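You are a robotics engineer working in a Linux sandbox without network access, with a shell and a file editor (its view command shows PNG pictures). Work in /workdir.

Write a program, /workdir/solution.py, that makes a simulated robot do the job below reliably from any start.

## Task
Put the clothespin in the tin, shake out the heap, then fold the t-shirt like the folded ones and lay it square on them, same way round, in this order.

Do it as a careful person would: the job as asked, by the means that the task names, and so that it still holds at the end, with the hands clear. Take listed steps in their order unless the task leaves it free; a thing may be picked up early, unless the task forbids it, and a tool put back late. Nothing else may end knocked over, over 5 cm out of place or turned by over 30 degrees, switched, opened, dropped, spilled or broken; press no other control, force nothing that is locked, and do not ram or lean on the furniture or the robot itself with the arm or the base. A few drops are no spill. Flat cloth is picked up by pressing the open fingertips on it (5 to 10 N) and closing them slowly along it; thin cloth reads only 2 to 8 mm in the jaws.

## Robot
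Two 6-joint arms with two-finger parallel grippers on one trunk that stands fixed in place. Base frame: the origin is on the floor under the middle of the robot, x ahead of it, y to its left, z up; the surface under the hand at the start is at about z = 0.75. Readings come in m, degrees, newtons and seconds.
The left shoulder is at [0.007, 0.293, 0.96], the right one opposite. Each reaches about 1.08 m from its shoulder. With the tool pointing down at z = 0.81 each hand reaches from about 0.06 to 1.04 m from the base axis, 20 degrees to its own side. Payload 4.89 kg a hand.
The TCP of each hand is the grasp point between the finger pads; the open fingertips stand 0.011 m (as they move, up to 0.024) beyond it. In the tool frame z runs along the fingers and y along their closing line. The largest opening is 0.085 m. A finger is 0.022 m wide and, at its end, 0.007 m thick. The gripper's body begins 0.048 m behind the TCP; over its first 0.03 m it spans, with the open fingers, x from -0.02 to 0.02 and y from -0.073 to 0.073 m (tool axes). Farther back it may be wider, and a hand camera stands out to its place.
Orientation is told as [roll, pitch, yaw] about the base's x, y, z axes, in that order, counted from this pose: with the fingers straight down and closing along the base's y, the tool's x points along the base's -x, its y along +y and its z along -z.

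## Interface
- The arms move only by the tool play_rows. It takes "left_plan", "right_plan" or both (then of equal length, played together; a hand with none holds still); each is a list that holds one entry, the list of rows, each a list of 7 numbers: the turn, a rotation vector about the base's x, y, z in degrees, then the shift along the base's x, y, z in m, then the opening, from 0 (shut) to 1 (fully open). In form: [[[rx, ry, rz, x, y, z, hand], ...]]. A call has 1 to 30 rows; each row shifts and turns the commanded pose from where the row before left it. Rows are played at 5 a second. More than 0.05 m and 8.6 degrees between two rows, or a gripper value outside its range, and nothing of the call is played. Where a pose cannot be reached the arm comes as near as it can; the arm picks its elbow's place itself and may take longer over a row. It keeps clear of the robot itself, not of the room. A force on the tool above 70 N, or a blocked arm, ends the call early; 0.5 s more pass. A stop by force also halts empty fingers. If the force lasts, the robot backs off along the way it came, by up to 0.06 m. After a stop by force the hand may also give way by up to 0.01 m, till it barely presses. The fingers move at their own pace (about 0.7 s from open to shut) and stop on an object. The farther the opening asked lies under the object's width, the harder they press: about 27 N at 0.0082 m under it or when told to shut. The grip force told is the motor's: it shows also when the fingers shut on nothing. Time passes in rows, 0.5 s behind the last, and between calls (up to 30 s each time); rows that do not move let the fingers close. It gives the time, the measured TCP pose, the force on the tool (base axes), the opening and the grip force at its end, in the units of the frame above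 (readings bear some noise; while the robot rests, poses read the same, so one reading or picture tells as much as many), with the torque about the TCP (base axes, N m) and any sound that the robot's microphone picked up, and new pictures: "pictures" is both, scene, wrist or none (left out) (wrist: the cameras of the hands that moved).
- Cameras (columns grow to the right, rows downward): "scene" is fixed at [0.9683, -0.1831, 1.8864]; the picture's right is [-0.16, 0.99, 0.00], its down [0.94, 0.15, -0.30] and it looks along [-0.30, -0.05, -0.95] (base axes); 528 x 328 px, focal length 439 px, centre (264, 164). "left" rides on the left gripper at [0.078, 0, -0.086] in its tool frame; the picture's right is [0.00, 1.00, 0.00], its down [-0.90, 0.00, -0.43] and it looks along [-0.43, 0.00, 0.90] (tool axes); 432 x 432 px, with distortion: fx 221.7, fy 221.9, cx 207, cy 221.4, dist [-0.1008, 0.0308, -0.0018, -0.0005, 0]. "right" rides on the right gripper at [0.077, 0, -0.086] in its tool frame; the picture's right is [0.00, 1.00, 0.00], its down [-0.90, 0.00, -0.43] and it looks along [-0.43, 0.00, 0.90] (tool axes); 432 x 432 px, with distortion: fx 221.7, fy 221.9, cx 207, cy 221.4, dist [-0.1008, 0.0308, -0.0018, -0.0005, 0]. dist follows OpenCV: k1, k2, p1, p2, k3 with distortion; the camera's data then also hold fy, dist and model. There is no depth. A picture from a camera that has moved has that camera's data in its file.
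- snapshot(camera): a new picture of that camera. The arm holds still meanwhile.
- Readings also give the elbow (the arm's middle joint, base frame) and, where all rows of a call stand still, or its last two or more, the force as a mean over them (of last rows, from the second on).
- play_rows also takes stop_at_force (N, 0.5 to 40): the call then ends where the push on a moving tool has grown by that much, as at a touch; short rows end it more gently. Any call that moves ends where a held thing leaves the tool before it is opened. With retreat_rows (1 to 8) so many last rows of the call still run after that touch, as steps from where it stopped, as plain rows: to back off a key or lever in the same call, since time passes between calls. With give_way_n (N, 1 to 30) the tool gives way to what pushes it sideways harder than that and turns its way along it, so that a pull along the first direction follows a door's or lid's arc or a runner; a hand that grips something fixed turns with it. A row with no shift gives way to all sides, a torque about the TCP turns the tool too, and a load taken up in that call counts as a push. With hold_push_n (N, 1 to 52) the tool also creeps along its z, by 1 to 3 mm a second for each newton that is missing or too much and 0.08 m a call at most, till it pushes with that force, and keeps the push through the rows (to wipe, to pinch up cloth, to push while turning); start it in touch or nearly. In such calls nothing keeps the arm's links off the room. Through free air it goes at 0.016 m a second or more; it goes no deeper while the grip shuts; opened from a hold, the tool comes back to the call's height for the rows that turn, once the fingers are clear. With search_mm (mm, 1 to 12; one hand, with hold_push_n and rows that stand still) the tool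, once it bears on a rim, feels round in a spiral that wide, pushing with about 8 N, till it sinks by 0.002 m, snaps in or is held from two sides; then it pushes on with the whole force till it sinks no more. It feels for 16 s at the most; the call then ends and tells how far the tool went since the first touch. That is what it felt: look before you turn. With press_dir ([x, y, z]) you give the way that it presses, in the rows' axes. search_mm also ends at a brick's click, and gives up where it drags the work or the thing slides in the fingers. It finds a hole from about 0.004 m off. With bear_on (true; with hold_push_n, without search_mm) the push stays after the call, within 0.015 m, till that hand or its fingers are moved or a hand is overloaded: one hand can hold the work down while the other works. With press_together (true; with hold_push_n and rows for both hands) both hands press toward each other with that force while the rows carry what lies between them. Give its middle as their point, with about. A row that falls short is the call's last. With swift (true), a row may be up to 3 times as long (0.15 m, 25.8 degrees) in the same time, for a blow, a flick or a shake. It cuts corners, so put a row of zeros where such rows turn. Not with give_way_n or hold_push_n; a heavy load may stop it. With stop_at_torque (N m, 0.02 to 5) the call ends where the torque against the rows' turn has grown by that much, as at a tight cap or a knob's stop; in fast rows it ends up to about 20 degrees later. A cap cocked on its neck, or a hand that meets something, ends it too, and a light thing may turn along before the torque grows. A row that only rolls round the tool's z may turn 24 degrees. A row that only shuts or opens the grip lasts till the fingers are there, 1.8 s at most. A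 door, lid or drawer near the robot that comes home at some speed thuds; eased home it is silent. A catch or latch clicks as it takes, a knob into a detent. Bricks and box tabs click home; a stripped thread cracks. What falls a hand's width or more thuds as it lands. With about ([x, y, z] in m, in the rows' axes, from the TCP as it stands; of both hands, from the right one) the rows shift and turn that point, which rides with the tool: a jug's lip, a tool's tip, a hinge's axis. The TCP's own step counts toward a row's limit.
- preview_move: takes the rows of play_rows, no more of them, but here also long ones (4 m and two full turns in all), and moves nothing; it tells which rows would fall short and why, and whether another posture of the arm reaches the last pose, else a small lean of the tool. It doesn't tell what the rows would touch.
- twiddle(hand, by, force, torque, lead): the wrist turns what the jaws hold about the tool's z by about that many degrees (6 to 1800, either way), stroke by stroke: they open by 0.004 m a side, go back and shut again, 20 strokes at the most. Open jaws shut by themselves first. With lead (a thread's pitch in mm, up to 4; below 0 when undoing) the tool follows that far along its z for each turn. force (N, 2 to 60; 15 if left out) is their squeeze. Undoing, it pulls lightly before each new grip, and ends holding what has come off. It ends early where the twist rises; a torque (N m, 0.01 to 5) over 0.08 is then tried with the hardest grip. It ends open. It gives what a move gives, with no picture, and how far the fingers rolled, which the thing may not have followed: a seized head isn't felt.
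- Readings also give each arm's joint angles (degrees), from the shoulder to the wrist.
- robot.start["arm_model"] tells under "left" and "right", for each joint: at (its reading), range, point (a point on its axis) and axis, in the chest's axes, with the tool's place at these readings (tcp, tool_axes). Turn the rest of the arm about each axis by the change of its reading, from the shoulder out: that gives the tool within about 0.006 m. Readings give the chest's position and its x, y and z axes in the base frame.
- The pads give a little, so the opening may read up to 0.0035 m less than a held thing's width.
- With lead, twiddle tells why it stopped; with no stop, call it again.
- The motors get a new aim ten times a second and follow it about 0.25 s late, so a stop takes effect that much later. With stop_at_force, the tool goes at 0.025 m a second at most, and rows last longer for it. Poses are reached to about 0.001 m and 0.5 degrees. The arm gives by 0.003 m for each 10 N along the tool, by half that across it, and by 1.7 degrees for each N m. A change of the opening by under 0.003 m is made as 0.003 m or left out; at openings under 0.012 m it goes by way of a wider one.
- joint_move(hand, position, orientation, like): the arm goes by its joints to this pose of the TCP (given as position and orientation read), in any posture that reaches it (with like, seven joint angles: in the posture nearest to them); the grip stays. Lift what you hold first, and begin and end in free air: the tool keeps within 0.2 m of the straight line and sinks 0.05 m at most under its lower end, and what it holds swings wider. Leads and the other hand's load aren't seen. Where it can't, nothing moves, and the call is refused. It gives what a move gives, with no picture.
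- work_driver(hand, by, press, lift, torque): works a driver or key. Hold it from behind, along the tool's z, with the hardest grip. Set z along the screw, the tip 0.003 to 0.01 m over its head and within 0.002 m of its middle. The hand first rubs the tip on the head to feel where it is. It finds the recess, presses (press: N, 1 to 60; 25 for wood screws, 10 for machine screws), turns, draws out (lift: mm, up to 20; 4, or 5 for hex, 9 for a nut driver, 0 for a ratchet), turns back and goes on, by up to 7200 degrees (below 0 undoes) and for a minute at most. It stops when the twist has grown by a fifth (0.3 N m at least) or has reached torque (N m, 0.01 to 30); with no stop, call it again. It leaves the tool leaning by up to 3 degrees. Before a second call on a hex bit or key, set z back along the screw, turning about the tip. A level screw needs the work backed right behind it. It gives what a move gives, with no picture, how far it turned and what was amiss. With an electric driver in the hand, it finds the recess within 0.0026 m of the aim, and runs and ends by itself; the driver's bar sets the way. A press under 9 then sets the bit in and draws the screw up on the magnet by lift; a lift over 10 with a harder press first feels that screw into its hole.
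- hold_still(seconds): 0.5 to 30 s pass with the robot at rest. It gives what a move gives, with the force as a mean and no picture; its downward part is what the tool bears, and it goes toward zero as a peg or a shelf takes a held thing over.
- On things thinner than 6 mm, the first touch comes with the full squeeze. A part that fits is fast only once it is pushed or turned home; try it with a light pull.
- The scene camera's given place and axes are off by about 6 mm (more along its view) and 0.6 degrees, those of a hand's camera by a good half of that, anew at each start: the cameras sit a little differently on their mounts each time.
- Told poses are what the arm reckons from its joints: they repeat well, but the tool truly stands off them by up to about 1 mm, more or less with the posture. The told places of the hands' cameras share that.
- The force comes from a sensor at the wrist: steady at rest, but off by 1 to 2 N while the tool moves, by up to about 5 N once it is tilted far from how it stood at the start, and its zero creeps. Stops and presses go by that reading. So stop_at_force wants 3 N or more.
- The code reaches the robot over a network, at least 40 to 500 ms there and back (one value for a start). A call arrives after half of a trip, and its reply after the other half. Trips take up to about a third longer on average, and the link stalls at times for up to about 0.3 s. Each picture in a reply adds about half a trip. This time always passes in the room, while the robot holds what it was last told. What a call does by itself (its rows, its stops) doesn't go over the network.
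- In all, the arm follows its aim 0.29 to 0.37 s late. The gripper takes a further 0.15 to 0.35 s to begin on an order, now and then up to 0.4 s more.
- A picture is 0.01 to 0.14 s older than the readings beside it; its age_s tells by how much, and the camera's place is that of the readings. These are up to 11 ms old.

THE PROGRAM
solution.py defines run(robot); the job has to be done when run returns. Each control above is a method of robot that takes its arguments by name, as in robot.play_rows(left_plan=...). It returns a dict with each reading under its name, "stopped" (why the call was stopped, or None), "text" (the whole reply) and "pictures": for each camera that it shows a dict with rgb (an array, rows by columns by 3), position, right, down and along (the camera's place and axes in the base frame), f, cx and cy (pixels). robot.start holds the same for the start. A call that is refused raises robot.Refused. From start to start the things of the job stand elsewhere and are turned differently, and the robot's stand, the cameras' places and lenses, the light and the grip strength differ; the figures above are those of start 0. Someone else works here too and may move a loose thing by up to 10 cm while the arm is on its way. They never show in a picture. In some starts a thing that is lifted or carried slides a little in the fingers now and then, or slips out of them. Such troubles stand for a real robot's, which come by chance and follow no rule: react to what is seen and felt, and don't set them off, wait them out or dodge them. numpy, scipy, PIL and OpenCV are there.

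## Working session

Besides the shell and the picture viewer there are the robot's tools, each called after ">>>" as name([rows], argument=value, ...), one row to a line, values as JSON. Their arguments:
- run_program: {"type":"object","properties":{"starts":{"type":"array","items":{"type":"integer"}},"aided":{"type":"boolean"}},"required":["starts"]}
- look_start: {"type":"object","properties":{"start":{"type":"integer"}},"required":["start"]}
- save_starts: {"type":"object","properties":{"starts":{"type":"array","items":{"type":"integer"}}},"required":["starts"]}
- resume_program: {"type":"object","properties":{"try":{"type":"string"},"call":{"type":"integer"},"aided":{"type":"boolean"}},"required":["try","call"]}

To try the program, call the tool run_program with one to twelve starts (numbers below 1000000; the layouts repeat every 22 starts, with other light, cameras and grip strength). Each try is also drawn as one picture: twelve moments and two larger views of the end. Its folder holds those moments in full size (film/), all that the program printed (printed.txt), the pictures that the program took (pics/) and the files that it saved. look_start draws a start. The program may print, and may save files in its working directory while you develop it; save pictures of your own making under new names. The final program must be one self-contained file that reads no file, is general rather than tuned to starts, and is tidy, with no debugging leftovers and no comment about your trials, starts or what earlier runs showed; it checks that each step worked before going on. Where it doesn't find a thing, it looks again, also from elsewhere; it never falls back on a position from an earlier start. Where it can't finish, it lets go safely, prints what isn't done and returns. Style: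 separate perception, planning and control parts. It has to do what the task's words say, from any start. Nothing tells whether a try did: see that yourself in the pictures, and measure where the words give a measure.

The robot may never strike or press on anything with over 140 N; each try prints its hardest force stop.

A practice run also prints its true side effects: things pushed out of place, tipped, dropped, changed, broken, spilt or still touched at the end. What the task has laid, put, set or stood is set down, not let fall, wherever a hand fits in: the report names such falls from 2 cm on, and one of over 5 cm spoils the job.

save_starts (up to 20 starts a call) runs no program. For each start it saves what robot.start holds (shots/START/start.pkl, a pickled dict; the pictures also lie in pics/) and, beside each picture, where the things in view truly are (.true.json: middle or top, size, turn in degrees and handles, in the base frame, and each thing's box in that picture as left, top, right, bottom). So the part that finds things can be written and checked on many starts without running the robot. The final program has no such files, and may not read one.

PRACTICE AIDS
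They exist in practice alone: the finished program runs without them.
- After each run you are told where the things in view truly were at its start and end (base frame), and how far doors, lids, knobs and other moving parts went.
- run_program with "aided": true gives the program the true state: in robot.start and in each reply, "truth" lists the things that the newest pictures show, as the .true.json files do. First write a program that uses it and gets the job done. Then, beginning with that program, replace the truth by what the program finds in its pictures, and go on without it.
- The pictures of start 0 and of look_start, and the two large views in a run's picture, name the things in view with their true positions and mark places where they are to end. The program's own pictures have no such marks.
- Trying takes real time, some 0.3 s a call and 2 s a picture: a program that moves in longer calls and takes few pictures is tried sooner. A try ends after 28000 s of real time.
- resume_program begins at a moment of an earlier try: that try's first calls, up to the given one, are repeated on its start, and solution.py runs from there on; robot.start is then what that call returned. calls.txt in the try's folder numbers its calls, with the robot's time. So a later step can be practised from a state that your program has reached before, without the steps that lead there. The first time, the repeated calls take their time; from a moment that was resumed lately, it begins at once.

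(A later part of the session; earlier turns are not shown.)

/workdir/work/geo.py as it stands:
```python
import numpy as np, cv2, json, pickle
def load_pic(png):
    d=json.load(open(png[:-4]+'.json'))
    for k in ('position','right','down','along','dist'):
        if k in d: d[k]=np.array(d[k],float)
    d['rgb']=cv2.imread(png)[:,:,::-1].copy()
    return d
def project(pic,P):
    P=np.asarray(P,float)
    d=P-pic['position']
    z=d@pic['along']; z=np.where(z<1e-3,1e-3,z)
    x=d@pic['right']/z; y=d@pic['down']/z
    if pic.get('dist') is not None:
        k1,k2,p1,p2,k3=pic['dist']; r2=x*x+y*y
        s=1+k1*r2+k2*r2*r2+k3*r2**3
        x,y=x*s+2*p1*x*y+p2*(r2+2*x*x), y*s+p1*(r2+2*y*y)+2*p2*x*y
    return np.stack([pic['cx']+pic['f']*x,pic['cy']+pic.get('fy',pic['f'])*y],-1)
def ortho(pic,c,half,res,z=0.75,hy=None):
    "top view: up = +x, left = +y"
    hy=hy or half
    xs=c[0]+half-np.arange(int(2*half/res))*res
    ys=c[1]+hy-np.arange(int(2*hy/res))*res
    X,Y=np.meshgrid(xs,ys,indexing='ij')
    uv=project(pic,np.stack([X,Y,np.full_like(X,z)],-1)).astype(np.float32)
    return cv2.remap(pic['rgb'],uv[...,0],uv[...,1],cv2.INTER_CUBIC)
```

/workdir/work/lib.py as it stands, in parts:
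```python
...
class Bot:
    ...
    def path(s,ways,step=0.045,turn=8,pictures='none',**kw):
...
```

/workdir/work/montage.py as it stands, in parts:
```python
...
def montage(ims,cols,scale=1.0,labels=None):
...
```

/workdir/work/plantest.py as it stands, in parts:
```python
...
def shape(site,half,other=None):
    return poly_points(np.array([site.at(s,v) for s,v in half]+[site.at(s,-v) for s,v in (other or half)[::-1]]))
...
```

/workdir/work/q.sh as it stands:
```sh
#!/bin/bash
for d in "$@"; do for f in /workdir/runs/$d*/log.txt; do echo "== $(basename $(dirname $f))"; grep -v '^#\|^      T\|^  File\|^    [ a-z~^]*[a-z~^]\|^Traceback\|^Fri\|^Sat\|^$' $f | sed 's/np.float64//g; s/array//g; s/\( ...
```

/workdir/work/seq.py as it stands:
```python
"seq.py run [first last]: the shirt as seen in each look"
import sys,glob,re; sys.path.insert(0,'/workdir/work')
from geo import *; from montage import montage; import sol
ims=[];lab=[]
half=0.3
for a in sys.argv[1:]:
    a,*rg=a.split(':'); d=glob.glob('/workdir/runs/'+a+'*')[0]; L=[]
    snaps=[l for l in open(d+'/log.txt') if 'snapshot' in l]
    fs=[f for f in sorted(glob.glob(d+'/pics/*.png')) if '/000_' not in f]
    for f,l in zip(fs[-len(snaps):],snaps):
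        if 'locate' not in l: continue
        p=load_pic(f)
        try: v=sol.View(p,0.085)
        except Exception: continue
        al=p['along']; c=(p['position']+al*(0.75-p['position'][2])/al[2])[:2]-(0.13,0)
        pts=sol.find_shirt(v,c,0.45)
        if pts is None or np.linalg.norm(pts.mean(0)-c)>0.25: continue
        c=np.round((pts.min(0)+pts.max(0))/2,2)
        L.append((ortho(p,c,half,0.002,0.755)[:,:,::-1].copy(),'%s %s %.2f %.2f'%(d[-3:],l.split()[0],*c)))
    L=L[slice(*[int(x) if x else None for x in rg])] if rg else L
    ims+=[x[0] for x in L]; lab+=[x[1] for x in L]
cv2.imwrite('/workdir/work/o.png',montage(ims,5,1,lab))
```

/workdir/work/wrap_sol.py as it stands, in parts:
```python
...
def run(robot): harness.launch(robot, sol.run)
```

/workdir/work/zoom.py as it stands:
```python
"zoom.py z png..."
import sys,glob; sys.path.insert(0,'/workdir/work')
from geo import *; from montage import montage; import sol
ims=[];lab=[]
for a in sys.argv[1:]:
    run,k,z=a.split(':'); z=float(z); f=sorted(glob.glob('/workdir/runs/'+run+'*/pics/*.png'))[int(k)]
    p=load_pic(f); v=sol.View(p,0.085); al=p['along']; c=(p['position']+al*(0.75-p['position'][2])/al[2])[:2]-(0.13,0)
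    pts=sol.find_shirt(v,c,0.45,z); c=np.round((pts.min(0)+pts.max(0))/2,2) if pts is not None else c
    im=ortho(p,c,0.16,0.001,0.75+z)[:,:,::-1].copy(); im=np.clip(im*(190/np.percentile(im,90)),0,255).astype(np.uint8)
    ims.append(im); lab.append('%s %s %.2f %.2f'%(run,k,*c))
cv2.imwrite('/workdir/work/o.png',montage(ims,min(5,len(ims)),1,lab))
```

>>> run_program(starts=[177,174,179,184,187,176], aided=true)

```text
start 177: the program ran to its end; ended at 218 s after 138 calls; force stops 0; side effects: tee pile was pushed out of place; picture: runs/041_start177/film.png
truly, at the start (base frame, m): clothespin middle [0.676, -0.416, 0.758], turned 114.0 degrees; peg tin top [0.867, -0.736, 0.754], turned -91.0 degrees; blue t-shirt middle [0.644, -0.066, 0.782], its own corners (two of the hem, then the upper outer ends) [[0.648, -0.145, 0.751], [0.64, -0.073, 0.751], [0.742, -0.017, 0.751], [0.567, -0.121, 0.751]], the middle of its top edge [0.667, 0.018, 0.755], 21% lying open; sponge middle [0.82, 0.05, 0.766]; folded t-shirt middle [0.66, -0.756, 0.781], turned -89.0 degrees; folded t-shirt middle [0.659, -0.765, 0.76], turned -92.0 degrees
truly, at the end (base frame, m): clothespin middle [0.861, -0.738, 0.762], turned 89.0 degrees; peg tin top [0.867, -0.736, 0.754], turned -91.0 degrees; blue t-shirt middle [0.637, -0.201, 0.764], its own corners (two of the hem, then the upper outer ends) [[0.694, -0.179, 0.759], [0.701, -0.223, 0.759], [0.66, -0.254, 0.762], [0.62, -0.157, 0.767]], the middle of its top edge [0.757, -0.19, 0.752], 27% lying open; rose stem middle [0.93, -0.13, 0.752], turned 0.0 degrees; folded t-shirt middle [0.645, -0.452, 0.781], turned -85.0 degrees; pencil middle [0.9, -0.04, 0.754], turned -2.0 degrees; rose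 stem middle [0.93, -0.095, 0.752], turned 2.0 degrees; sponge middle [0.82, 0.05, 0.766]; folded t-shirt middle [0.647, -0.451, 0.76], turned -87.0 degrees; paper square middle [0.996, -0.259, 0.751], its own corners [[0.946, -0.209, 0.75], [0.947, -0.309, 0.751], [1.047, -0.308, 0.75], [1.046, -0.208, 0.751]], 100% lying open

start 174: the program ran to its end; ended at 244 s after 136 calls; force stops 0; side effects: none; picture: runs/041_start174/film.png
truly, at the start (base frame, m): clothespin middle [0.441, 0.399, 0.758], turned -19.0 degrees; peg tin top [0.664, 0.12, 0.754], turned -93.0 degrees; blue t-shirt middle [0.402, 0.773, 0.782], its own corners (two of the hem, then the upper outer ends) [[0.413, 0.695, 0.751], [0.399, 0.766, 0.751], [0.495, 0.831, 0.751], [0.33, 0.712, 0.751]], the middle of its top edge [0.417, 0.859, 0.755], 21% lying open; folded t-shirt middle [0.447, 0.009, 0.781], turned -83.0 degrees; folded t-shirt middle [0.449, 0.004, 0.76], turned -86.0 degrees; tin middle [0.664, 0.12, 0.767], turned -93.0 degrees; rose stem middle [0.73, 0.67, 0.752], turned 0.0 degrees; rose stem middle [0.73, 0.705, 0.752], turned 2.0 degrees; pencil middle [0.7, 0.76, 0.754], turned -2.0 degrees; sponge middle [0.62, 0.85, 0.766]; paper square middle [0.82, 0.56, 0.751], its own corners [[0.767, 0.606, 0.75], [0.774, 0.507, 0.751], [0.873, 0.513, 0.75], [0.867, 0.613, 0.751]], 100% lying open
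truly, at the end (base frame, m): clothespin middle [0.661, 0.122, 0.762], turned -93.0 degrees; peg tin top [0.664, 0.12, 0.754], turned -93.0 degrees; blue t-shirt middle [0.494, 0.309, 0.764], its own corners (two of the hem, then the upper outer ends) [[0.421, 0.257, 0.767], [0.418, 0.323, 0.758], [0.51, 0.341, 0.755], [0.536, 0.197, 0.756]], the middle of its top edge [0.373, 0.294, 0.752], 30% lying open; tin middle [0.664, 0.12, 0.767], turned -93.0 degrees; glue bottle collar middle [0.88, -0.345, 0.9], turned -128.0 degrees; folded t-shirt middle [0.447, 0.009, 0.781], turned -83.0 degrees; folded t-shirt middle [0.449, 0.004, 0.76], turned -86.0 degrees; glue bottle middle [0.88, -0.345, 0.827], turned -128.0 degrees
truly, parts that move: glue gun trigger slides from 0 (shut) to 12 (open) mm: -0 at the start, -0 to -0 on the way, -0 at the end

start 179: the program ran to its end; ended at 250 s after 158 calls; force stops 0; side effects: none; picture: runs/041_start179/film.png
truly, at the start (base frame, m): clothespin middle [0.339, -0.027, 0.758], turned -178.0 degrees; peg tin top [0.568, -0.342, 0.754], turned -79.0 degrees; blue t-shirt middle [0.319, 0.332, 0.782], its own corners (two of the hem, then the upper outer ends) [[0.346, 0.257, 0.751], [0.318, 0.325, 0.751], [0.4, 0.407, 0.751], [0.261, 0.258, 0.751]], the middle of its top edge [0.317, 0.419, 0.755], 21% lying open; sponge middle [0.52, 0.45, 0.766]; pencil middle [0.6, 0.36, 0.754], turned -2.0 degrees; paper offcut middle [0.651, 0.433, 0.75], its own corners [[0.631, 0.44, 0.75], [0.647, 0.403, 0.75], [0.65, 0.402, 0.75], [0.67, 0.458, 0.75]], 100% lying open; rose stem middle [0.63, 0.305, 0.752], turned 2.0 degrees; rose stem middle [0.63, 0.27, 0.752], turned 0.0 degrees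; tin middle [0.568, -0.342, 0.767], turned -79.0 degrees; wide three-petal cone middle [0.732, -0.304, 0.768], its own corners [[0.697, -0.27, 0.766], [0.704, -0.343, 0.759], [0.723, -0.343, 0.78], [0.758, -0.298, 0.753]], 49% lying open; paper offcut middle [0.757, 0.412, 0.75], its own corners [[0.727, 0.401, 0.75], [0.729, 0.398, 0.75], [0.77, 0.396, 0.75], [0.773, 0.439, 0.75]], 100% lying open; flattened three-petal cone middle [0.809, -0.214, 0.762], its own corners [[0.801, -0.193, 0.751], [0.774, -0.242, 0.75], [0.86, -0.258, 0.755], [0.805, -0.192, 0.753]], 62% lying open; paper square middle [0.72, 0.16, 0.751], its own corners [[0.667, 0.206, 0.75], [0.674, 0.107, 0.751], [0.773, 0.113, 0.75], [0.766, 0.213, 0.751]], 100% lying open; paper calyx middle [0.86, -0.04, 0.766], its own corners [[0.838, -0.019, 0.75], [0.834, -0.054, 0.75], [0.865, -0.07, 0.75], [0.873, -0.013, 0.75]], 100% lying open; paper offcut middle [0.808, 0.366, 0.75], its own corners [[0.783, 0.384, 0.75], [0.817, 0.335, 0.75], [0.82, 0.337, 0.75], [0.825, 0.378, 0.75]], 100% lying open; glue dish middle [0.86, 0.045, 0.768], turned -90.0 degrees
truly, at the end (base frame, m): clothespin middle [0.57, -0.341, 0.762], turned 101.0 degrees; peg tin top [0.568, -0.342, 0.754], turned -79.0 degrees; blue t-shirt middle [0.352, -0.369, 0.804], its own corners (two of the hem, then the upper outer ends) [[0.402, -0.329, 0.803], [0.418, -0.398, 0.799], [0.361, -0.371, 0.805], [0.413, -0.324, 0.793]], the middle of its top edge [0.475, -0.372, 0.781], 31% lying open; sponge middle [0.52, 0.45, 0.766]; tin middle [0.568, -0.342, 0.767], turned -79.0 degrees; pencil middle [0.6, 0.36, 0.754], turned -2.0 degrees; folded t-shirt middle [0.353, -0.361, 0.781], turned -79.0 degrees; paper offcut middle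 [0.651, 0.433, 0.75], its own corners [[0.631, 0.44, 0.75], [0.647, 0.403, 0.75], [0.65, 0.402, 0.75], [0.67, 0.458, 0.75]], 100% lying open; rose stem middle [0.63, 0.305, 0.752], turned 2.0 degrees; folded t-shirt middle [0.356, -0.353, 0.76], turned -80.0 degrees; rose stem middle [0.63, 0.27, 0.752], turned 0.0 degrees; narrow three-petal cone middle [0.729, -0.386, 0.777], its own corners [[0.703, -0.357, 0.752], [0.717, -0.424, 0.752], [0.754, -0.414, 0.752], [0.759, -0.359, 0.751]], 67% lying open; wide three-petal cone middle [0.732, -0.304, 0.768], its own corners [[0.697, -0.27, 0.766], [0.704, -0.343, 0.759], [0.723, -0.343, 0.78], [0.758, -0.298, 0.753]], 49% lying open; wide two-petal cone middle [0.796, -0.436, 0.761], its own corners [[0.766, -0.428, 0.773], [0.786, -0.463, 0.751], [0.797, -0.47, 0.765], [0.814, -0.421, 0.754]], 47% lying open; paper offcut middle [0.808, 0.366, 0.75], its own corners [[0.783, 0.384, 0.75], [0.817, 0.335, 0.75], [0.82, 0.337, 0.75], [0.825, 0.378, 0.75]], 100% lying open; paper square middle [0.708, 0.157, 0.751], its own corners [[0.66, 0.209, 0.75], [0.656, 0.109, 0.751], [0.756, 0.105, 0.75], [0.76, 0.204, 0.751]], 100% lying open
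truly, parts that move: hot glue stick slides from 0 (shut) to 70 (open) mm: 0 at the start, 0 to 0 on the way, 0 at the end; glue gun trigger slides from 0 (shut) to 12 (open) mm: -0 at the start, -0 to -0 on the way, -0 at the end; glue gun switch slides from 0 (shut) to 9 (open) mm: 0 at the start, 0 to 0 on the way, 0 at the end

start 184: the program ran to its end; ended at 271 s after 160 calls; force stops 0; side effects: none; picture: runs/041_start184/film.png
truly, at the start (base frame, m): clothespin middle [0.524, -0.11, 0.758], turned 43.0 degrees; peg tin top [0.754, -0.453, 0.754], turned -90.0 degrees; blue t-shirt middle [0.508, 0.245, 0.782], its own corners (two of the hem, then the upper outer ends) [[0.511, 0.166, 0.751], [0.504, 0.238, 0.751], [0.607, 0.293, 0.751], [0.43, 0.191, 0.751]], the middle of its top edge [0.532, 0.328, 0.755], 21% lying open; sponge middle [0.72, 0.35, 0.766]; pencil middle [0.8, 0.26, 0.754], turned -2.0 degrees; paper offcut middle [0.851, 0.333, 0.75], its own corners [[0.831, 0.34, 0.75], [0.847, 0.303, 0.75], [0.85, 0.302, 0.75], [0.87, 0.358, 0.75]], 100% lying open; rose stem middle [0.83, 0.205, 0.752], turned 2.0 degrees; rose stem middle [0.83, 0.17, 0.752], turned 0.0 degrees; paper offcut middle [0.956, 0.312, 0.75], its own corners [[0.927, 0.301, 0.75], [0.929, 0.298, 0.75], [0.97, 0.296, 0.75], [0.973, 0.339, 0.75]], 100% lying open; folded t-shirt middle [0.552, -0.513, 0.781], turned -83.0 degrees; tin middle [0.754, -0.453, 0.767], turned -90.0 degrees; folded t-shirt middle [0.554, -0.517, 0.76], turned -85.0 degrees; paper offcut middle [1.008, 0.266, 0.75], its own corners [[0.983, 0.284, 0.75], [1.017, 0.235, 0.75], [1.02, 0.237, 0.75], [1.025, 0.278, 0.75]], 100% lying open
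truly, at the end (base frame, m): clothespin middle [0.754, -0.454, 0.762], turned 90.0 degrees; peg tin top [0.754, -0.453, 0.754], turned -90.0 degrees; blue t-shirt middle [0.546, -0.522, 0.806], its own corners (two of the hem, then the upper outer ends) [[0.64, -0.462, 0.803], [0.645, -0.541, 0.802], [0.584, -0.597, 0.804], [0.494, -0.489, 0.802]], the middle of its top edge [0.656, -0.489, 0.803], 28% lying open; folded t-shirt middle [0.552, -0.513, 0.781], turned -83.0 degrees; folded t-shirt middle [0.554, -0.517, 0.76], turned -85.0 degrees; sponge middle [0.72, 0.35, 0.766]; tin middle [0.754, -0.453, 0.767], turned -90.0 degrees; pencil middle [0.8, 0.26, 0.754], turned -2.0 degrees

start 187: the program ran to its end; ended at 176 s after 129 calls; force stops 0; side effects: none; picture: runs/041_start187/film.png
truly, at the start (base frame, m): clothespin middle [0.766, -0.137, 0.758], turned -111.0 degrees; peg tin top [0.962, -0.431, 0.754], turned -93.0 degrees; blue t-shirt middle [0.713, 0.233, 0.782], its own corners (two of the hem, then the upper outer ends) [[0.738, 0.157, 0.751], [0.711, 0.225, 0.751], [0.796, 0.305, 0.751], [0.653, 0.16, 0.751]], the middle of its top edge [0.714, 0.319, 0.755], 21% lying open
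truly, at the end (base frame, m): clothespin middle [0.964, -0.431, 0.762], turned -93.0 degrees; peg tin top [0.962, -0.431, 0.754], turned -93.0 degrees; blue t-shirt middle [0.714, -0.096, 0.766], its own corners (two of the hem, then the upper outer ends) [[0.622, -0.129, 0.762], [0.62, -0.073, 0.766], [0.728, -0.036, 0.765], [0.748, -0.163, 0.765]], the middle of its top edge [0.611, -0.086, 0.755], 27% lying open
truly, parts that move: glue gun trigger slides from 0 (shut) to 12 (open) mm: -0 at the start, -0 to -0 on the way, -0 at the end

start 176: the program ran to its end; ended at 236 s after 162 calls; force stops 0; side effects: none; picture: runs/041_start176/film.png
truly, at the start (base frame, m): clothespin middle [0.696, -0.313, 0.758], turned -82.0 degrees; peg tin top [0.913, -0.587, 0.754], turned -97.0 degrees; blue t-shirt middle [0.653, 0.151, 0.782], its own corners (two of the hem, then the upper outer ends) [[0.658, 0.072, 0.751], [0.649, 0.144, 0.751], [0.751, 0.201, 0.751], [0.576, 0.095, 0.751]], the middle of its top edge [0.675, 0.235, 0.755], 20% lying open; folded t-shirt middle [0.696, -0.597, 0.781], turned -87.0 degrees; folded t-shirt middle [0.696, -0.604, 0.76], turned -90.0 degrees; sponge middle [0.87, 0.2, 0.766]
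truly, at the end (base frame, m): clothespin middle [0.912, -0.585, 0.762], turned -97.0 degrees; peg tin top [0.913, -0.587, 0.754], turned -97.0 degrees; blue t-shirt middle [0.683, -0.592, 0.805], its own corners (two of the hem, then the upper outer ends) [[0.759, -0.592, 0.805], [0.777, -0.616, 0.799], [0.7, -0.62, 0.805], [0.66, -0.521, 0.807]], the middle of its top edge [0.792, -0.582, 0.793], 29% lying open; folded t-shirt middle [0.688, -0.583, 0.781], turned -88.0 degrees; folded t-shirt middle [0.689, -0.585, 0.76], turned -89.0 degrees
```

```bash
cd /workdir; work/q.sh 041 | grep -v "stopped in row"
```

```text
== 041_start174
  * pile Box(centre=([0.442, 0.005]), angle=(7.591), length=(0.234), width=(0.196)) 0.041
  * area 0.030 hem None
  * area 0.038 hem None
  * area 0.103 hem Axes(origin=([0.463, 0.35 ]), angle=10)
  * body Box(centre=([0.602, 0.374]), angle=(8.449), length=(0.300), width=(0.330)) 1.043 False
  * area 0.142 hem Axes(origin=([0.418, 0.289]), angle=14)
  * body Box(centre=([0.618, 0.342]), angle=(14.442), length=(0.432), width=(0.325)) 1.016 False
  * bulge 0.092
  * bulge 0.013
  * bulge 0.007
  * strip Box(centre=([0.614, 0.344]), angle=(13.754), length=(0.435), width=(0.191)) 0.962
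  * packet Box(centre=([0.482, 0.302]), angle=(-164.021), length=(0.222), width=(0.207)) 0.959 0.019
  * trouble: the t-shirt is not folded neatly
sol.Trouble: the t-shirt is not folded neatly
END Fri Dec 25 21:03:29 2026 wall 828
== 041_start176
  * pile Box(centre=([ 0.694, -0.598]), angle=(3.772), length=(0.229), width=(0.192)) 0.041
  * area 0.028 hem None
  * area 0.091 hem Axes(origin=([ 0.668, -0.314]), angle=10)
  * body Box(centre=([ 0.792, -0.293]), angle=(9.148), length=(0.270), width=(0.323)) 1.039 False
  * area 0.140 hem Axes(origin=([ 0.623, -0.318]), angle=22)
  * body Box(centre=([ 0.812, -0.233]), angle=(23.629), length=(0.419), width=(0.323)) 1.035 False
  * bulge -0.004
  * bulge 0.103
  * bulge 0.005
  * strip Box(centre=([ 0.806, -0.238]), angle=(25.324), length=(0.425), width=(0.176)) 0.983
  * packet Box(centre=([ 0.685, -0.299]), angle=(-158.339), length=(0.221), width=(0.198)) 0.929 0.004
  * pile Box(centre=([ 0.695, -0.597]), angle=(3.873), length=(0.229), width=(0.190))
  * packet Box(centre=([ 0.725, -0.156]), angle=(2.255), length=(0.219), width=(0.193)) 0.952 0.004
  * pile Box(centre=([ 0.678, -0.407]), angle=(8.937), length=(0.230), width=(0.193))
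  * packet Box(centre=([ 0.682, -0.412]), angle=(12.328), length=(0.208), width=(0.193)) 0.990 0.005
  * misfit 0.020
  * packet Box(centre=([ 0.691, -0.592]), angle=(4.787), length=(0.211), width=(0.194)) 0.976 0.004
END Fri Dec 25 21:05:47 2026 wall 965
== 041_start177
  * pile Box(centre=([ 0.651, -0.761]), angle=(2.227), length=(0.224), width=(0.188)) 0.041
  * area 0.028 hem None
  * area 0.096 hem Axes(origin=([ 0.531, -0.411]), angle=2)
  * body Box(centre=([ 0.667, -0.412]), angle=(-1.145), length=(0.290), width=(0.315)) 1.048 False
      > right hand out of reach, approached as far as the arm can: row 1 (row 1: joint 3 at its end (1 is at the shoulder); short by 0.021 m and 0.0 degrees)
  * area 0.133 hem Axes(origin=([ 0.556, -0.475]), angle=30)
  * body Box(centre=([ 0.736, -0.374]), angle=(28.808), length=(0.412), width=(0.318)) 1.016 False
  * bulge -0.006
  * bulge 0.101
  * bulge 0.011
  * strip Box(centre=([ 0.737, -0.384]), angle=(28.666), length=(0.417), width=(0.169)) 0.995
  * packet Box(centre=([ 0.61 , -0.453]), angle=(-151.666), length=(0.220), width=(0.172)) 0.970 0.006
  * pile Box(centre=([ 0.65 , -0.762]), angle=(1.951), length=(0.225), width=(0.188))
  * packet Box(centre=([ 0.64 , -0.206]), angle=(3.130), length=(0.218), width=(0.165)) 0.990 0.009
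  * trouble: the t-shirt is not folded neatly
sol.Trouble: the t-shirt is not folded neatly
END Fri Dec 25 21:03:32 2026 wall 829
== 041_start179
  * pile Box(centre=([ 0.349, -0.375]), angle=(9.512), length=(0.231), width=(0.194)) 0.042
  * area 0.029 hem None
  * area 0.097 hem Axes(origin=([0.291, 0.035]), angle=354)
  * body Box(centre=([0.424, 0.017]), angle=(352.663), length=(0.284), width=(0.325)) 1.058 False
  * area 0.144 hem Axes(origin=([ 0.281, -0.071]), angle=10)
  * body Box(centre=([ 0.487, -0.034]), angle=(8.366), length=(0.429), width=(0.324)) 1.034 False
  * bulge 0.006
  * bulge -0.002
  * strip Box(centre=([ 0.482, -0.029]), angle=(8.711), length=(0.432), width=(0.176)) 1.001
  * packet Box(centre=([ 0.344, -0.051]), angle=(188.994), length=(0.228), width=(0.179)) 0.953 0.006
  * pile Box(centre=([ 0.349, -0.375]), angle=(9.613), length=(0.231), width=(0.194))
  * packet Box(centre=([0.377, 0.082]), angle=(11.228), length=(0.219), width=(0.175)) 0.963 0.007
  * pile Box(centre=([ 0.336, -0.185]), angle=(14.189), length=(0.231), width=(0.194))
  * packet Box(centre=([ 0.346, -0.188]), angle=(8.711), length=(0.226), width=(0.194)) 0.974 0.003
  * misfit 0.021
  * packet Box(centre=([ 0.36 , -0.367]), angle=(5.438), length=(0.225), width=(0.193)) 0.974 0.003
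END Fri Dec 25 21:06:08 2026 wall 986
== 041_start184
  * set ONE_HAND True
  * pile Box(centre=([ 0.55 , -0.512]), angle=(8.172), length=(0.229), width=(0.192)) 0.041
  * area 0.030 hem None
  * area 0.100 hem Axes(origin=([ 0.522, -0.082]), angle=356)
  * body Box(centre=([ 0.658, -0.096]), angle=(355.379), length=(0.289), width=(0.326)) 1.061 False
  * area 0.139 hem Axes(origin=([ 0.509, -0.206]), angle=10)
  * body Box(centre=([ 0.709, -0.164]), angle=(10.228), length=(0.419), width=(0.324)) 1.024 False
  * bulge 0.092
  * bulge 0.005
  * bulge 0.097
  * bulge 0.012
  * strip Box(centre=([ 0.701, -0.165]), angle=(11.948), length=(0.425), width=(0.183)) 0.971
  * packet Box(centre=([ 0.571, -0.195]), angle=(-169.720), length=(0.221), width=(0.187)) 0.955 0.009
  * pile Box(centre=([ 0.55 , -0.512]), angle=(8.174), length=(0.230), width=(0.192))
  * packet Box(centre=([ 0.619, -0.207]), angle=(9.285), length=(0.219), width=(0.189)) 0.952 0.007
  * pile Box(centre=([ 0.55 , -0.512]), angle=(8.219), length=(0.230), width=(0.192))
  * packet Box(centre=([ 0.558, -0.514]), angle=(6.509), length=(0.222), width=(0.187)) 0.963 0.006
  * misfit 0.014
END Fri Dec 25 21:06:00 2026 wall 977
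== 041_start187
  * trouble: the load slipped or the hands were held up
  * pile Box(centre=([ 0.75 , -0.482]), angle=(5.114), length=(0.228), width=(0.191)) 0.041
  * area 0.029 hem None
  * area 0.089 hem Axes(origin=([ 0.711, -0.14 ]), angle=6)
  * body Box(centre=([ 0.837, -0.132]), angle=(2.734), length=(0.272), width=(0.315)) 1.042 False
  * area 0.138 hem Axes(origin=([ 0.633, -0.102]), angle=2)
  * body Box(centre=([ 0.835, -0.087]), angle=(4.236), length=(0.422), width=(0.318)) 1.029 False
  * bulge -0.000
  * bulge -0.001
  * strip Box(centre=([ 0.833, -0.081]), angle=(6.805), length=(0.423), width=(0.172)) 0.990
  * packet Box(centre=([ 0.713, -0.097]), angle=(-175.196), length=(0.203), width=(0.187)) 0.983 0.008
  * trouble: the t-shirt is not folded neatly
sol.Trouble: the t-shirt is not folded neatly
END Fri Dec 25 21:01:12 2026 wall 690
```

```bash
cd /workdir; python3 work/zoom.py 041_start176:-1:0.06 041_start179:-1:0.06 041_start184:-1:0.06 041_start174:-1:0.015 041_start177:-1:0.015; cp work/o.png work/o2.png;  python3 work/seq.py 041_start174:2: 041_start177:2: 041_start187:2: 041_start184:2:; python3 -c "
import cv2,numpy as np
a,b=cv2.imread('work/o2.png'),cv2.imread('work/o.png'); w=max(a.shape[1],b.shape[1]); p=lambda i:np.pad(i,((0,0),(0,w-i.shape[1]),(0,0))); cv2.imwrite('work/o.png',np.vstack([p(a),p(b)]))"; for s in 176 179 184; do grep "T blue" runs/041_start$s/log.txt | tail -1 | grep -o "neck.*"; grep "T folded" runs/041_start$s/log.txt | tail -1; done
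```

```text
neck [0.792, -0.582, 0.793] open 0.29 top 0.827 box [[0.8, -0.678, 0.788], [0.773, -0.485, 0.803], [0.586, -0.507, 0.81], [0.594, -0.691, 0.801]]
      T folded t-shirt [0.688, -0.583, 0.781] -88.0
neck [0.475, -0.372, 0.781] open 0.31 top 0.828 box [[0.466, -0.457, 0.782], [0.462, -0.256, 0.79], [0.242, -0.293, 0.796], [0.259, -0.465, 0.82]]
      T folded t-shirt [0.353, -0.361, 0.781] -79.0
neck [0.656, -0.489, 0.803] open 0.28 top 0.828 box [[0.67, -0.583, 0.817], [0.636, -0.414, 0.794], [0.439, -0.454, 0.817], [0.47, -0.627, 0.809]]
      T folded t-shirt [0.552, -0.513, 0.781] -83.0
```

View /workdir/work/o.png

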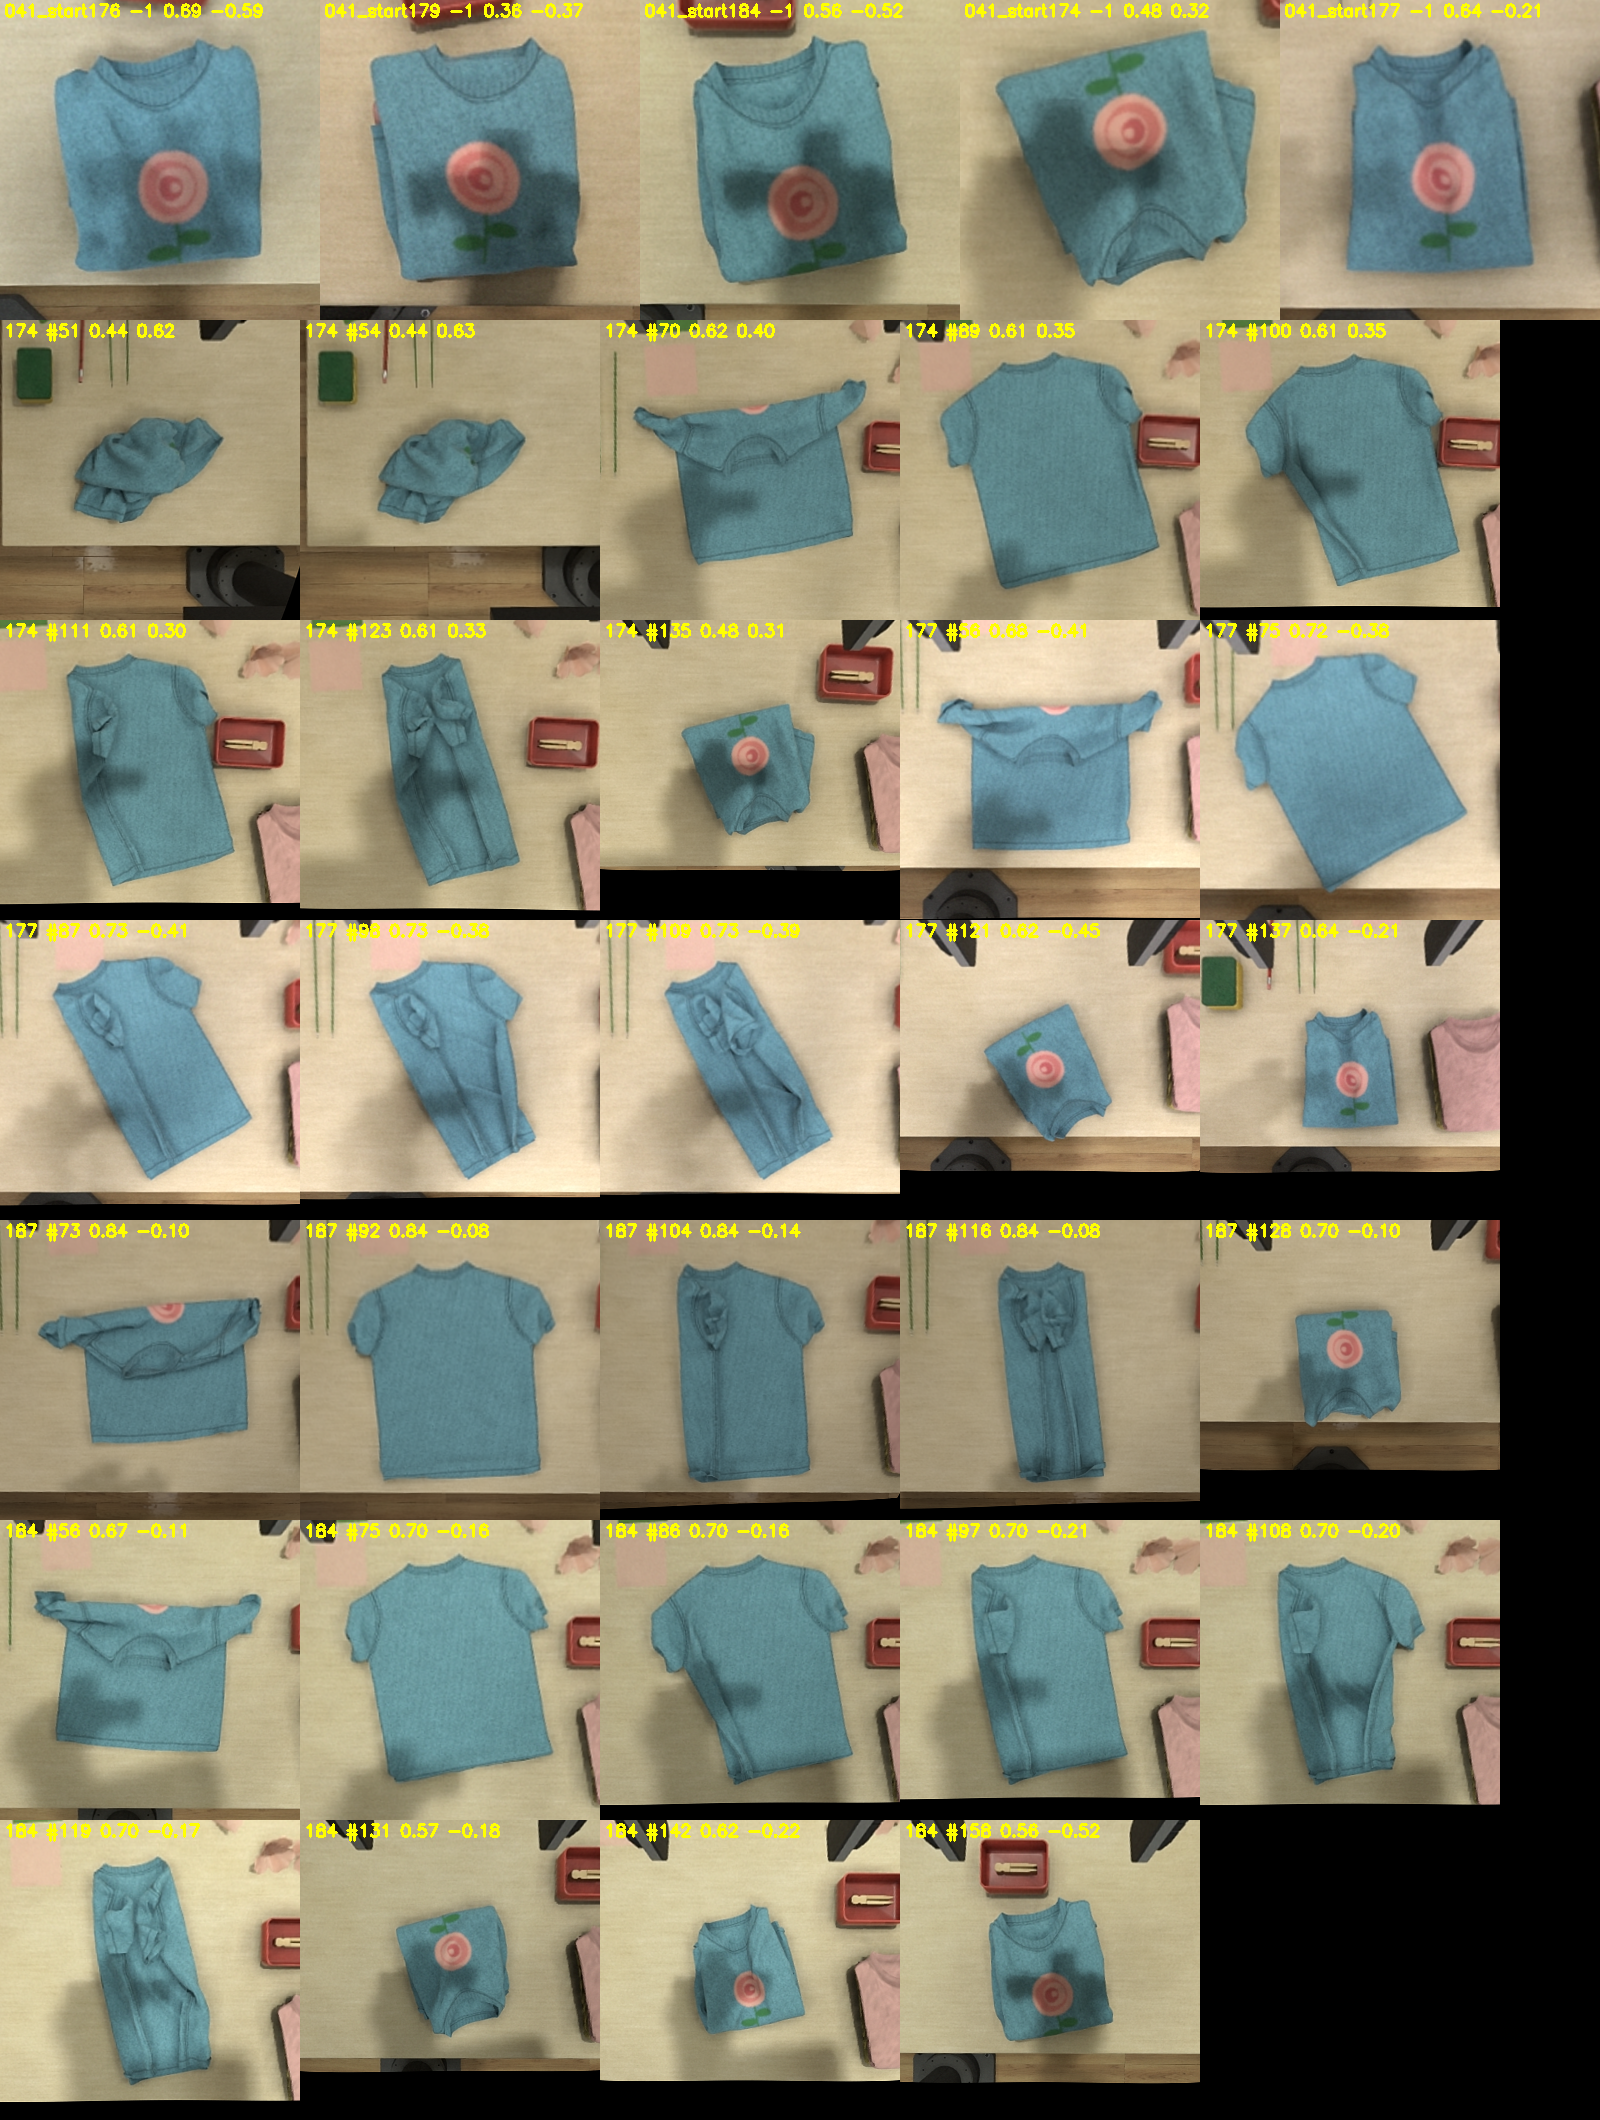

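```bash
cd /workdir; c() { sed 's/np.float64//g; s/array//g; s/\(\.[0-9][0-9][0-9][0-9]\)[0-9]*/\1/g; s/<fold_and_stack//; s/<run//' | cut -c1-215; }; grep -A14 "strip Box" runs/041_start174/log.txt | grep -v "preview\|snapshot" | c;  grep -A17 "strip Box" runs/041_start187/log.txt | grep -v "preview\|snapshot" | c; grep -A40 "14.189" runs/041_start179/log.txt | grep -v "preview\|snapshot" | sed 's/T blue.*neck/neck/' | c | head -22; grep -B8 -A3 "load slipped" runs/041_start187/log.txt | c
```

```text
  * strip Box(centre=([0.614, 0.344]), angle=(13.7548), length=(0.4358), width=(0.1917)) 0.9622
#126 227.1 w3 n9 travel<pinch<move_cloth L [0.809, 0.448, 0.853] [0, 0, -76] F[-0.5, -0.1, 0.8] o0.0444 R [0.821, 0.304, 0.855] [0, 42, -121] F[0.6, 0.8, -0.2] o0.0439 
#129 229.8 w5 n4 draw<pinch<move_cloth L [0.808, 0.448, 0.776] [0, 0, -76] F[-0.2, -0.3, 3.7] o0.0449 R [0.82, 0.304, 0.778] [0, 42, -121] F[0.5, 0.4, 2.7] o0.0439 
      T blue t-shirt [[0.42, 0.253, 0.771], [0.42, 0.325, 0.766], [0.702, 0.407, 0.777], [0.717, 0.31, 0.769]] neck [0.82, 0.397, 0.752] open 0.53 top 0.787 box [[0.832, 0.32, 0.752], [0.793, 0.467, 0.753], [0.387, 
#130 231.4 w11 n3 draw<pinch<move_cloth L [0.787, 0.444, 0.778] [0, 0, -76] F[1.2, -0.4, 4.8] o0.0024 R [0.802, 0.313, 0.778] [0, 42, -121] F[1.9, 0.1, 3.6] o0.0019 
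      T blue t-shirt [[0.42, 0.254, 0.771], [0.42, 0.325, 0.766], [0.702, 0.407, 0.777], [0.719, 0.308, 0.769]] neck [0.803, 0.402, 0.762] open 0.52 top 0.787 box [[0.825, 0.335, 0.754], [0.785, 0.467, 0.751], [0.38
#131 236.6 w34 n21 draw<move_cloth<fold L [0.37, 0.338, 0.796] [7, 7, -76] F[-0.1, 0.0, 0.8] o0.0024 R [0.394, 0.226, 0.793] [22, -21, -36] F[1.1, -0.7, 0.0] o0.0019 
      T blue t-shirt [[0.421, 0.257, 0.767], [0.417, 0.323, 0.757], [0.51, 0.341, 0.755], [0.536, 0.198, 0.756]] neck [0.381, 0.301, 0.769] open 0.29 top 0.791 box [[0.603, 0.244, 0.781], [0.553, 0.441, 0.77], [0.36
#132 238.7 w12 n6 draw<move_cloth<fold L [0.338, 0.332, 0.895] [11, 6, -76] F[0.9, 2.2, -0.1] o0.0312 R [0.364, 0.219, 0.892] [22, -21, -35] F[0.3, -2.6, -0.4] o0.0307 
      T blue t-shirt [[0.421, 0.257, 0.767], [0.418, 0.323, 0.758], [0.51, 0.341, 0.755], [0.536, 0.197, 0.756]] neck [0.373, 0.294, 0.752] open 0.3 top 0.789 box [[0.604, 0.243, 0.78], [0.555, 0.442, 0.767], [0.36,
  * strip Box(centre=([ 0.833, -0.081]), angle=(6.8059), length=(0.4239), width=(0.1722)) 0.9903
#119 159.6 w3 n9 travel<pinch<move_cloth L [1.021, 0.026, 0.856] [0, 48, 126] F[-1.2, -0.2, 1.8] o0.0445 R [1.025, -0.145, 0.858] [-1, -29, 52] F[-0.1, -1.2, 0.3] o0.0445 
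#122 161.4 w7 n4 draw<pinch<move_cloth L [1.022, 0.027, 0.778] [0, 48, 127] F[-0.4, 0.4, 6.9] o0.0445 R [1.025, -0.146, 0.778] [0, -28, 52] F[0.3, -0.8, 6.3] o0.0448 
      T blue t-shirt [[0.624, -0.13, 0.771], [0.627, -0.077, 0.779], [0.915, -0.046, 0.773], [0.933, -0.093, 0.777]] neck [1.035, -0.044, 0.752] open 0.5 top 0.797 box [[1.033, -0.144, 0.755], [1.042, 0.01, 0.752], 
#123 163.0 w12 n3 draw<pinch<move_cloth L [1.004, 0.016, 0.778] [0, 48, 127] F[0.2, 1.2, 3.8] o0.0020 R [1.007, -0.133, 0.78] [0, -28, 52] F[1.7, -1.6, 4.6] o0.0028 
      T blue t-shirt [[0.624, -0.13, 0.771], [0.627, -0.077, 0.779], [0.915, -0.046, 0.773], [0.935, -0.093, 0.777]] neck [1.032, -0.043, 0.752] open 0.49 top 0.797 box [[1.033, -0.122, 0.753], [1.033, 0.001, 0.76],
#124 167.7 w41 n20 draw<move_cloth<fold L [0.584, -0.05, 0.792] [-27, -15, 70] F[0.1, -0.2, 1.0] o0.0017 R [0.611, -0.171, 0.79] [-22, 21, 138] F[-0.2, -1.8, 1.4] o0.0025 
      T blue t-shirt [[0.622, -0.129, 0.759], [0.62, -0.074, 0.766], [0.728, -0.036, 0.766], [0.748, -0.163, 0.765]] neck [0.611, -0.087, 0.755] open 0.26 top 0.796 box [[0.808, -0.175, 0.763], [0.8, 0.007, 0.764], 
#125 169.6 w11 n6 draw<move_cloth<fold L [0.554, -0.054, 0.891] [-26, -14, 70] F[-0.6, 0.2, 0.8] o0.0308 R [0.583, -0.176, 0.893] [-22, 21, 138] F[-1.2, -1.6, 0.4] o0.0316 
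      T blue t-shirt [[0.622, -0.129, 0.762], [0.62, -0.073, 0.766], [0.728, -0.036, 0.765], [0.748, -0.163, 0.765]] neck [0.611, -0.086, 0.755] open 0.27 top 0.797 box [[0.808, -0.175, 0.763], [0.802, 0.007, 0.76],
#127 173.1 w3 n9 travel<look<look L [0.52, 0.455, 1.06] [0, 0, 0] F[0.0, 0.1, 0.7] o0.0851 R [0.78, -0.096, 1.055] [0, 7, 0] F[0.5, 0.8, -0.7] o0.0848 
  * packet Box(centre=([ 0.713, -0.097]), angle=(-175.1965), length=(0.2032), width=(0.1873)) 0.9830 0.0080
  * pile Box(centre=([ 0.336, -0.185]), angle=(14.1899), length=(0.2312), width=(0.1942))
#139 215.4 w3 n7 travel<pinch<transfer L [0.266, 0.128, 0.856] [0, -10, -79] F[-0.3, 0.0, -0.5] o0.0508 R [0.291, 0.001, 0.854] [0, 0, 102] F[0.0, 0.0, 0.8] o0.0529 
#142 218.4 w11 n4 draw<pinch<transfer L [0.266, 0.128, 0.778] [1, -10, -79] F[0.1, 0.8, 6.0] o0.0512 R [0.291, 0.001, 0.778] [0, 0, 101] F[0.7, 0.6, 10.2] o0.0508 
      neck [0.488, 0.097, 0.752] open 0.27 top 0.796 box [[0.489, 0.024, 0.757], [0.468, 0.183, 0.753], [0.264, 0.148, 0.757], [0.287, -0.022, 0.763]]
#143 219.8 w13 n3 draw<pinch<transfer L [0.29, 0.133, 0.782] [0, -10, -79] F[-2.2, -1.3, 7.0] o0.0053 R [0.315, 0.006, 0.782] [0, 0, 101] F[-2.0, -1.0, 6.4] o0.0065 
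      neck [0.492, 0.091, 0.752] open 0.25 top 0.796 box [[0.49, 0.019, 0.757], [0.47, 0.183, 0.753], [0.28, 0.155, 0.752], [0.315, -0.022, 0.751]]
#144 224.5 w39 n19 carry<transfer L [0.409, -0.013, 1.043] [8, -10, -78] F[-0.1, 0.2, -1.2] o0.0053 R [0.438, -0.139, 1.044] [-8, 0, 103] F[-0.8, 0.3, 1.1] o0.0065 
      neck [0.477, -0.093, 0.816] open 0.11 top 1.043 box [[0.509, -0.167, 0.846], [0.466, 0.01, 0.818], [0.4, 0.007, 1.013], [0.449, -0.169, 0.913]]
#145 228.1 w41 n14 draw<transfer L [0.236, -0.142, 0.834] [11, -6, -76] F[0.2, -0.1, 0.0] o0.0048 R [0.272, -0.265, 0.836] [1, 6, 104] F[0.6, 0.1, 1.5] o0.0065 
      neck [0.461, -0.187, 0.782] open 0.3 top 0.836 box [[0.457, -0.274, 0.788], [0.442, -0.073, 0.793], [0.228, -0.121, 0.804], [0.275, -0.293, 0.801]]
#146 230.6 w18 n8 draw<transfer L [0.218, -0.151, 0.935] [-14, 2, -76] F[-0.5, 0.0, -0.1] o0.0381 R [0.252, -0.274, 0.932] [21, -7, 103] F[1.3, -1.6, -0.9] o0.0384 
      neck [0.461, -0.187, 0.781] open 0.31 top 0.828 box [[0.458, -0.273, 0.786], [0.441, -0.072, 0.788], [0.224, -0.122, 0.796], [0.253, -0.292, 0.821]]
#148 233.3 w2 n8 travel<look<look L [0.519, 0.365, 1.06] [0, 0, 0] F[-0.5, -0.1, 0.1] o0.0852 R [0.403, -0.186, 1.055] [0, 7, 0] F[0.1, -0.6, 0.0] o0.0852 
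  * packet Box(centre=([ 0.346, -0.188]), angle=(8.7112), length=(0.2262), width=(0.1947)) 0.9740 0.0035
  * misfit 0.0214
#151 236.1 w2 n7 travel<approach<push L [0.521, 0.514, 1.06] [1, 0, 0] F[0.1, 0.2, -0.4] o0.0852 R [0.31, -0.03, 0.87] [0, -25, -81] F[0.2, -0.2, 0.7] o0.0852 
#152 241.1 w3 n3 push<shift_pile<tidy_up R [0.314, -0.051, 0.769] [0, -25, -81] F[-0.1, -0.6, -0.4] o0.0852 
#153 245.7 w20 n19 draw<push<shift_pile R [0.323, -0.225, 0.87] [0, -25, -80] F[-0.2, -0.1, -0.8] o0.0852 
      neck [0.475, -0.372, 0.781] open 0.31 top 0.828 box [[0.466, -0.457, 0.782], [0.462, -0.256, 0.79], [0.242, -0.293, 0.796], [0.259, -0.465, 0.82]]
      T folded t-shirt [0.353, -0.361, 0.781] -79.0
      T lower [0.356, -0.353, 0.76] -80.0
#155 248.2 w2 n7 travel<look<look L [0.521, 0.299, 1.06] [0, 0, 0] F[-0.1, 0.3, -0.2] o0.0852 R [0.417, -0.375, 1.055] [0, 7, 0] F[0.2, -0.7, -0.3] o0.0852 
#9 snapshot {'camera': 'right'} view<put_peg_in_tin
#10 7.9 w2 n2 put_peg_in_tin R [0.771, -0.134, 0.799] [0, 0, 75] F[-0.2, 0.2, 0.0] o0.0504 
#11 9.8 w2 n1 put_peg_in_tin R [0.77, -0.133, 0.774] [0, 0, 75] F[0.3, -0.1, 0.0] o0.0504 
#12 11.3 w2 n1 put_peg_in_tin R [0.771, -0.134, 0.776] [0, 0, 74] F[0.2, -0.1, 0.0] o0.0171 
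      T clothespin [0.77, -0.137, 0.758] -105.0
#13 13.6 w5 n12 carry<put_peg_in_tin R [0.892, -0.32, 0.926] [-4, 0, 82] F[-0.3, 0.0, 0.4] o0.0000 STOP stopped in row 9 (right hand): the held thing left the tool; the commanded pose is now the measured one
      > stopped in row 9 (right hand): the held thing left the tool; the commanded pose is now the measured one
      T clothespin [0.868, -0.253, 0.758] -106.0
  * trouble: the load slipped or the hands were held up
#14 15.5 w2 n3 let_go L [0.52, 0.412, 1.072] [0, 0, 0] F[-0.1, 0.8, 0.4] o0.0403 R [0.891, -0.321, 0.925] [-4, 0, 82] F[-0.2, 0.0, 0.3] o0.0400 
#15 preview w0.5 every row is in reach
#16 17.7 w3 n6 travel<look<look L [0.52, 0.3, 1.06] [0, 0, 0] F[-0.2, 0.8, 0.0] o0.0851 R [0.957, -0.43, 1.009] [0, -10, 0] F[-0.4, -0.1, 0.5] o0.0851 
```

```bash
cd /workdir; cat > work/pk.py <<'EOF'
"pk.py run...: every packet look, zoomed"
import sys,glob,re; sys.path.insert(0,'/workdir/work')
from geo import *; from montage import montage; import sol
ims=[];lab=[]
for a in sys.argv[1:]:
    a,*rg=a.split(':'); d=glob.glob('/workdir/runs/'+a+'*')[0]; lines=open(d+'/log.txt').read().split('\n'); L=[]
    snaps=[i for i,l in enumerate(lines) if 'snapshot' in l and l.startswith('#')]
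    fs=[f for f in sorted(glob.glob(d+'/pics/*.png')) if '/000_' not in f][-len(snaps):]
    high=False
    for i,l in enumerate(lines):
        if 'transfer' in l: high=True
        if l.startswith('  * area'): high=False
        if l.startswith('  * packet') or l.startswith('  * strip'):
            k=max(j for j,s in enumerate(snaps) if s<i); c=np.array([float(x) for x in re.search(r'\[(.*?)\]',l).group(1).split(',')])
            st='strip' in l
            im=ortho(load_pic(fs[k]),c,0.24 if st else 0.15,0.0016 if st else 0.001,0.75+(0.06 if high else 0.018))[:,:,::-1].copy(); im=np.clip(im*(200/np.percentile(im,90)),0,255).astype(np.uint8)
            L.append((cv2.resize(im,(260,260)),'%s %s'%(d[-3:],lines[snaps[k]].split()[0])))
    L=L[slice(*[int(x) if x else None for x in rg])] if rg else L
    ims+=[x[0] for x in L]; lab+=[x[1] for x in L]
cv2.imwrite('/workdir/work/o.png',montage(ims,min(5,len(ims)),1,lab))
EOF
python3 work/pk.py 041_start179 041_start176 041_start184 041_start187:1: 041_start174
```

```text
(no output)
```

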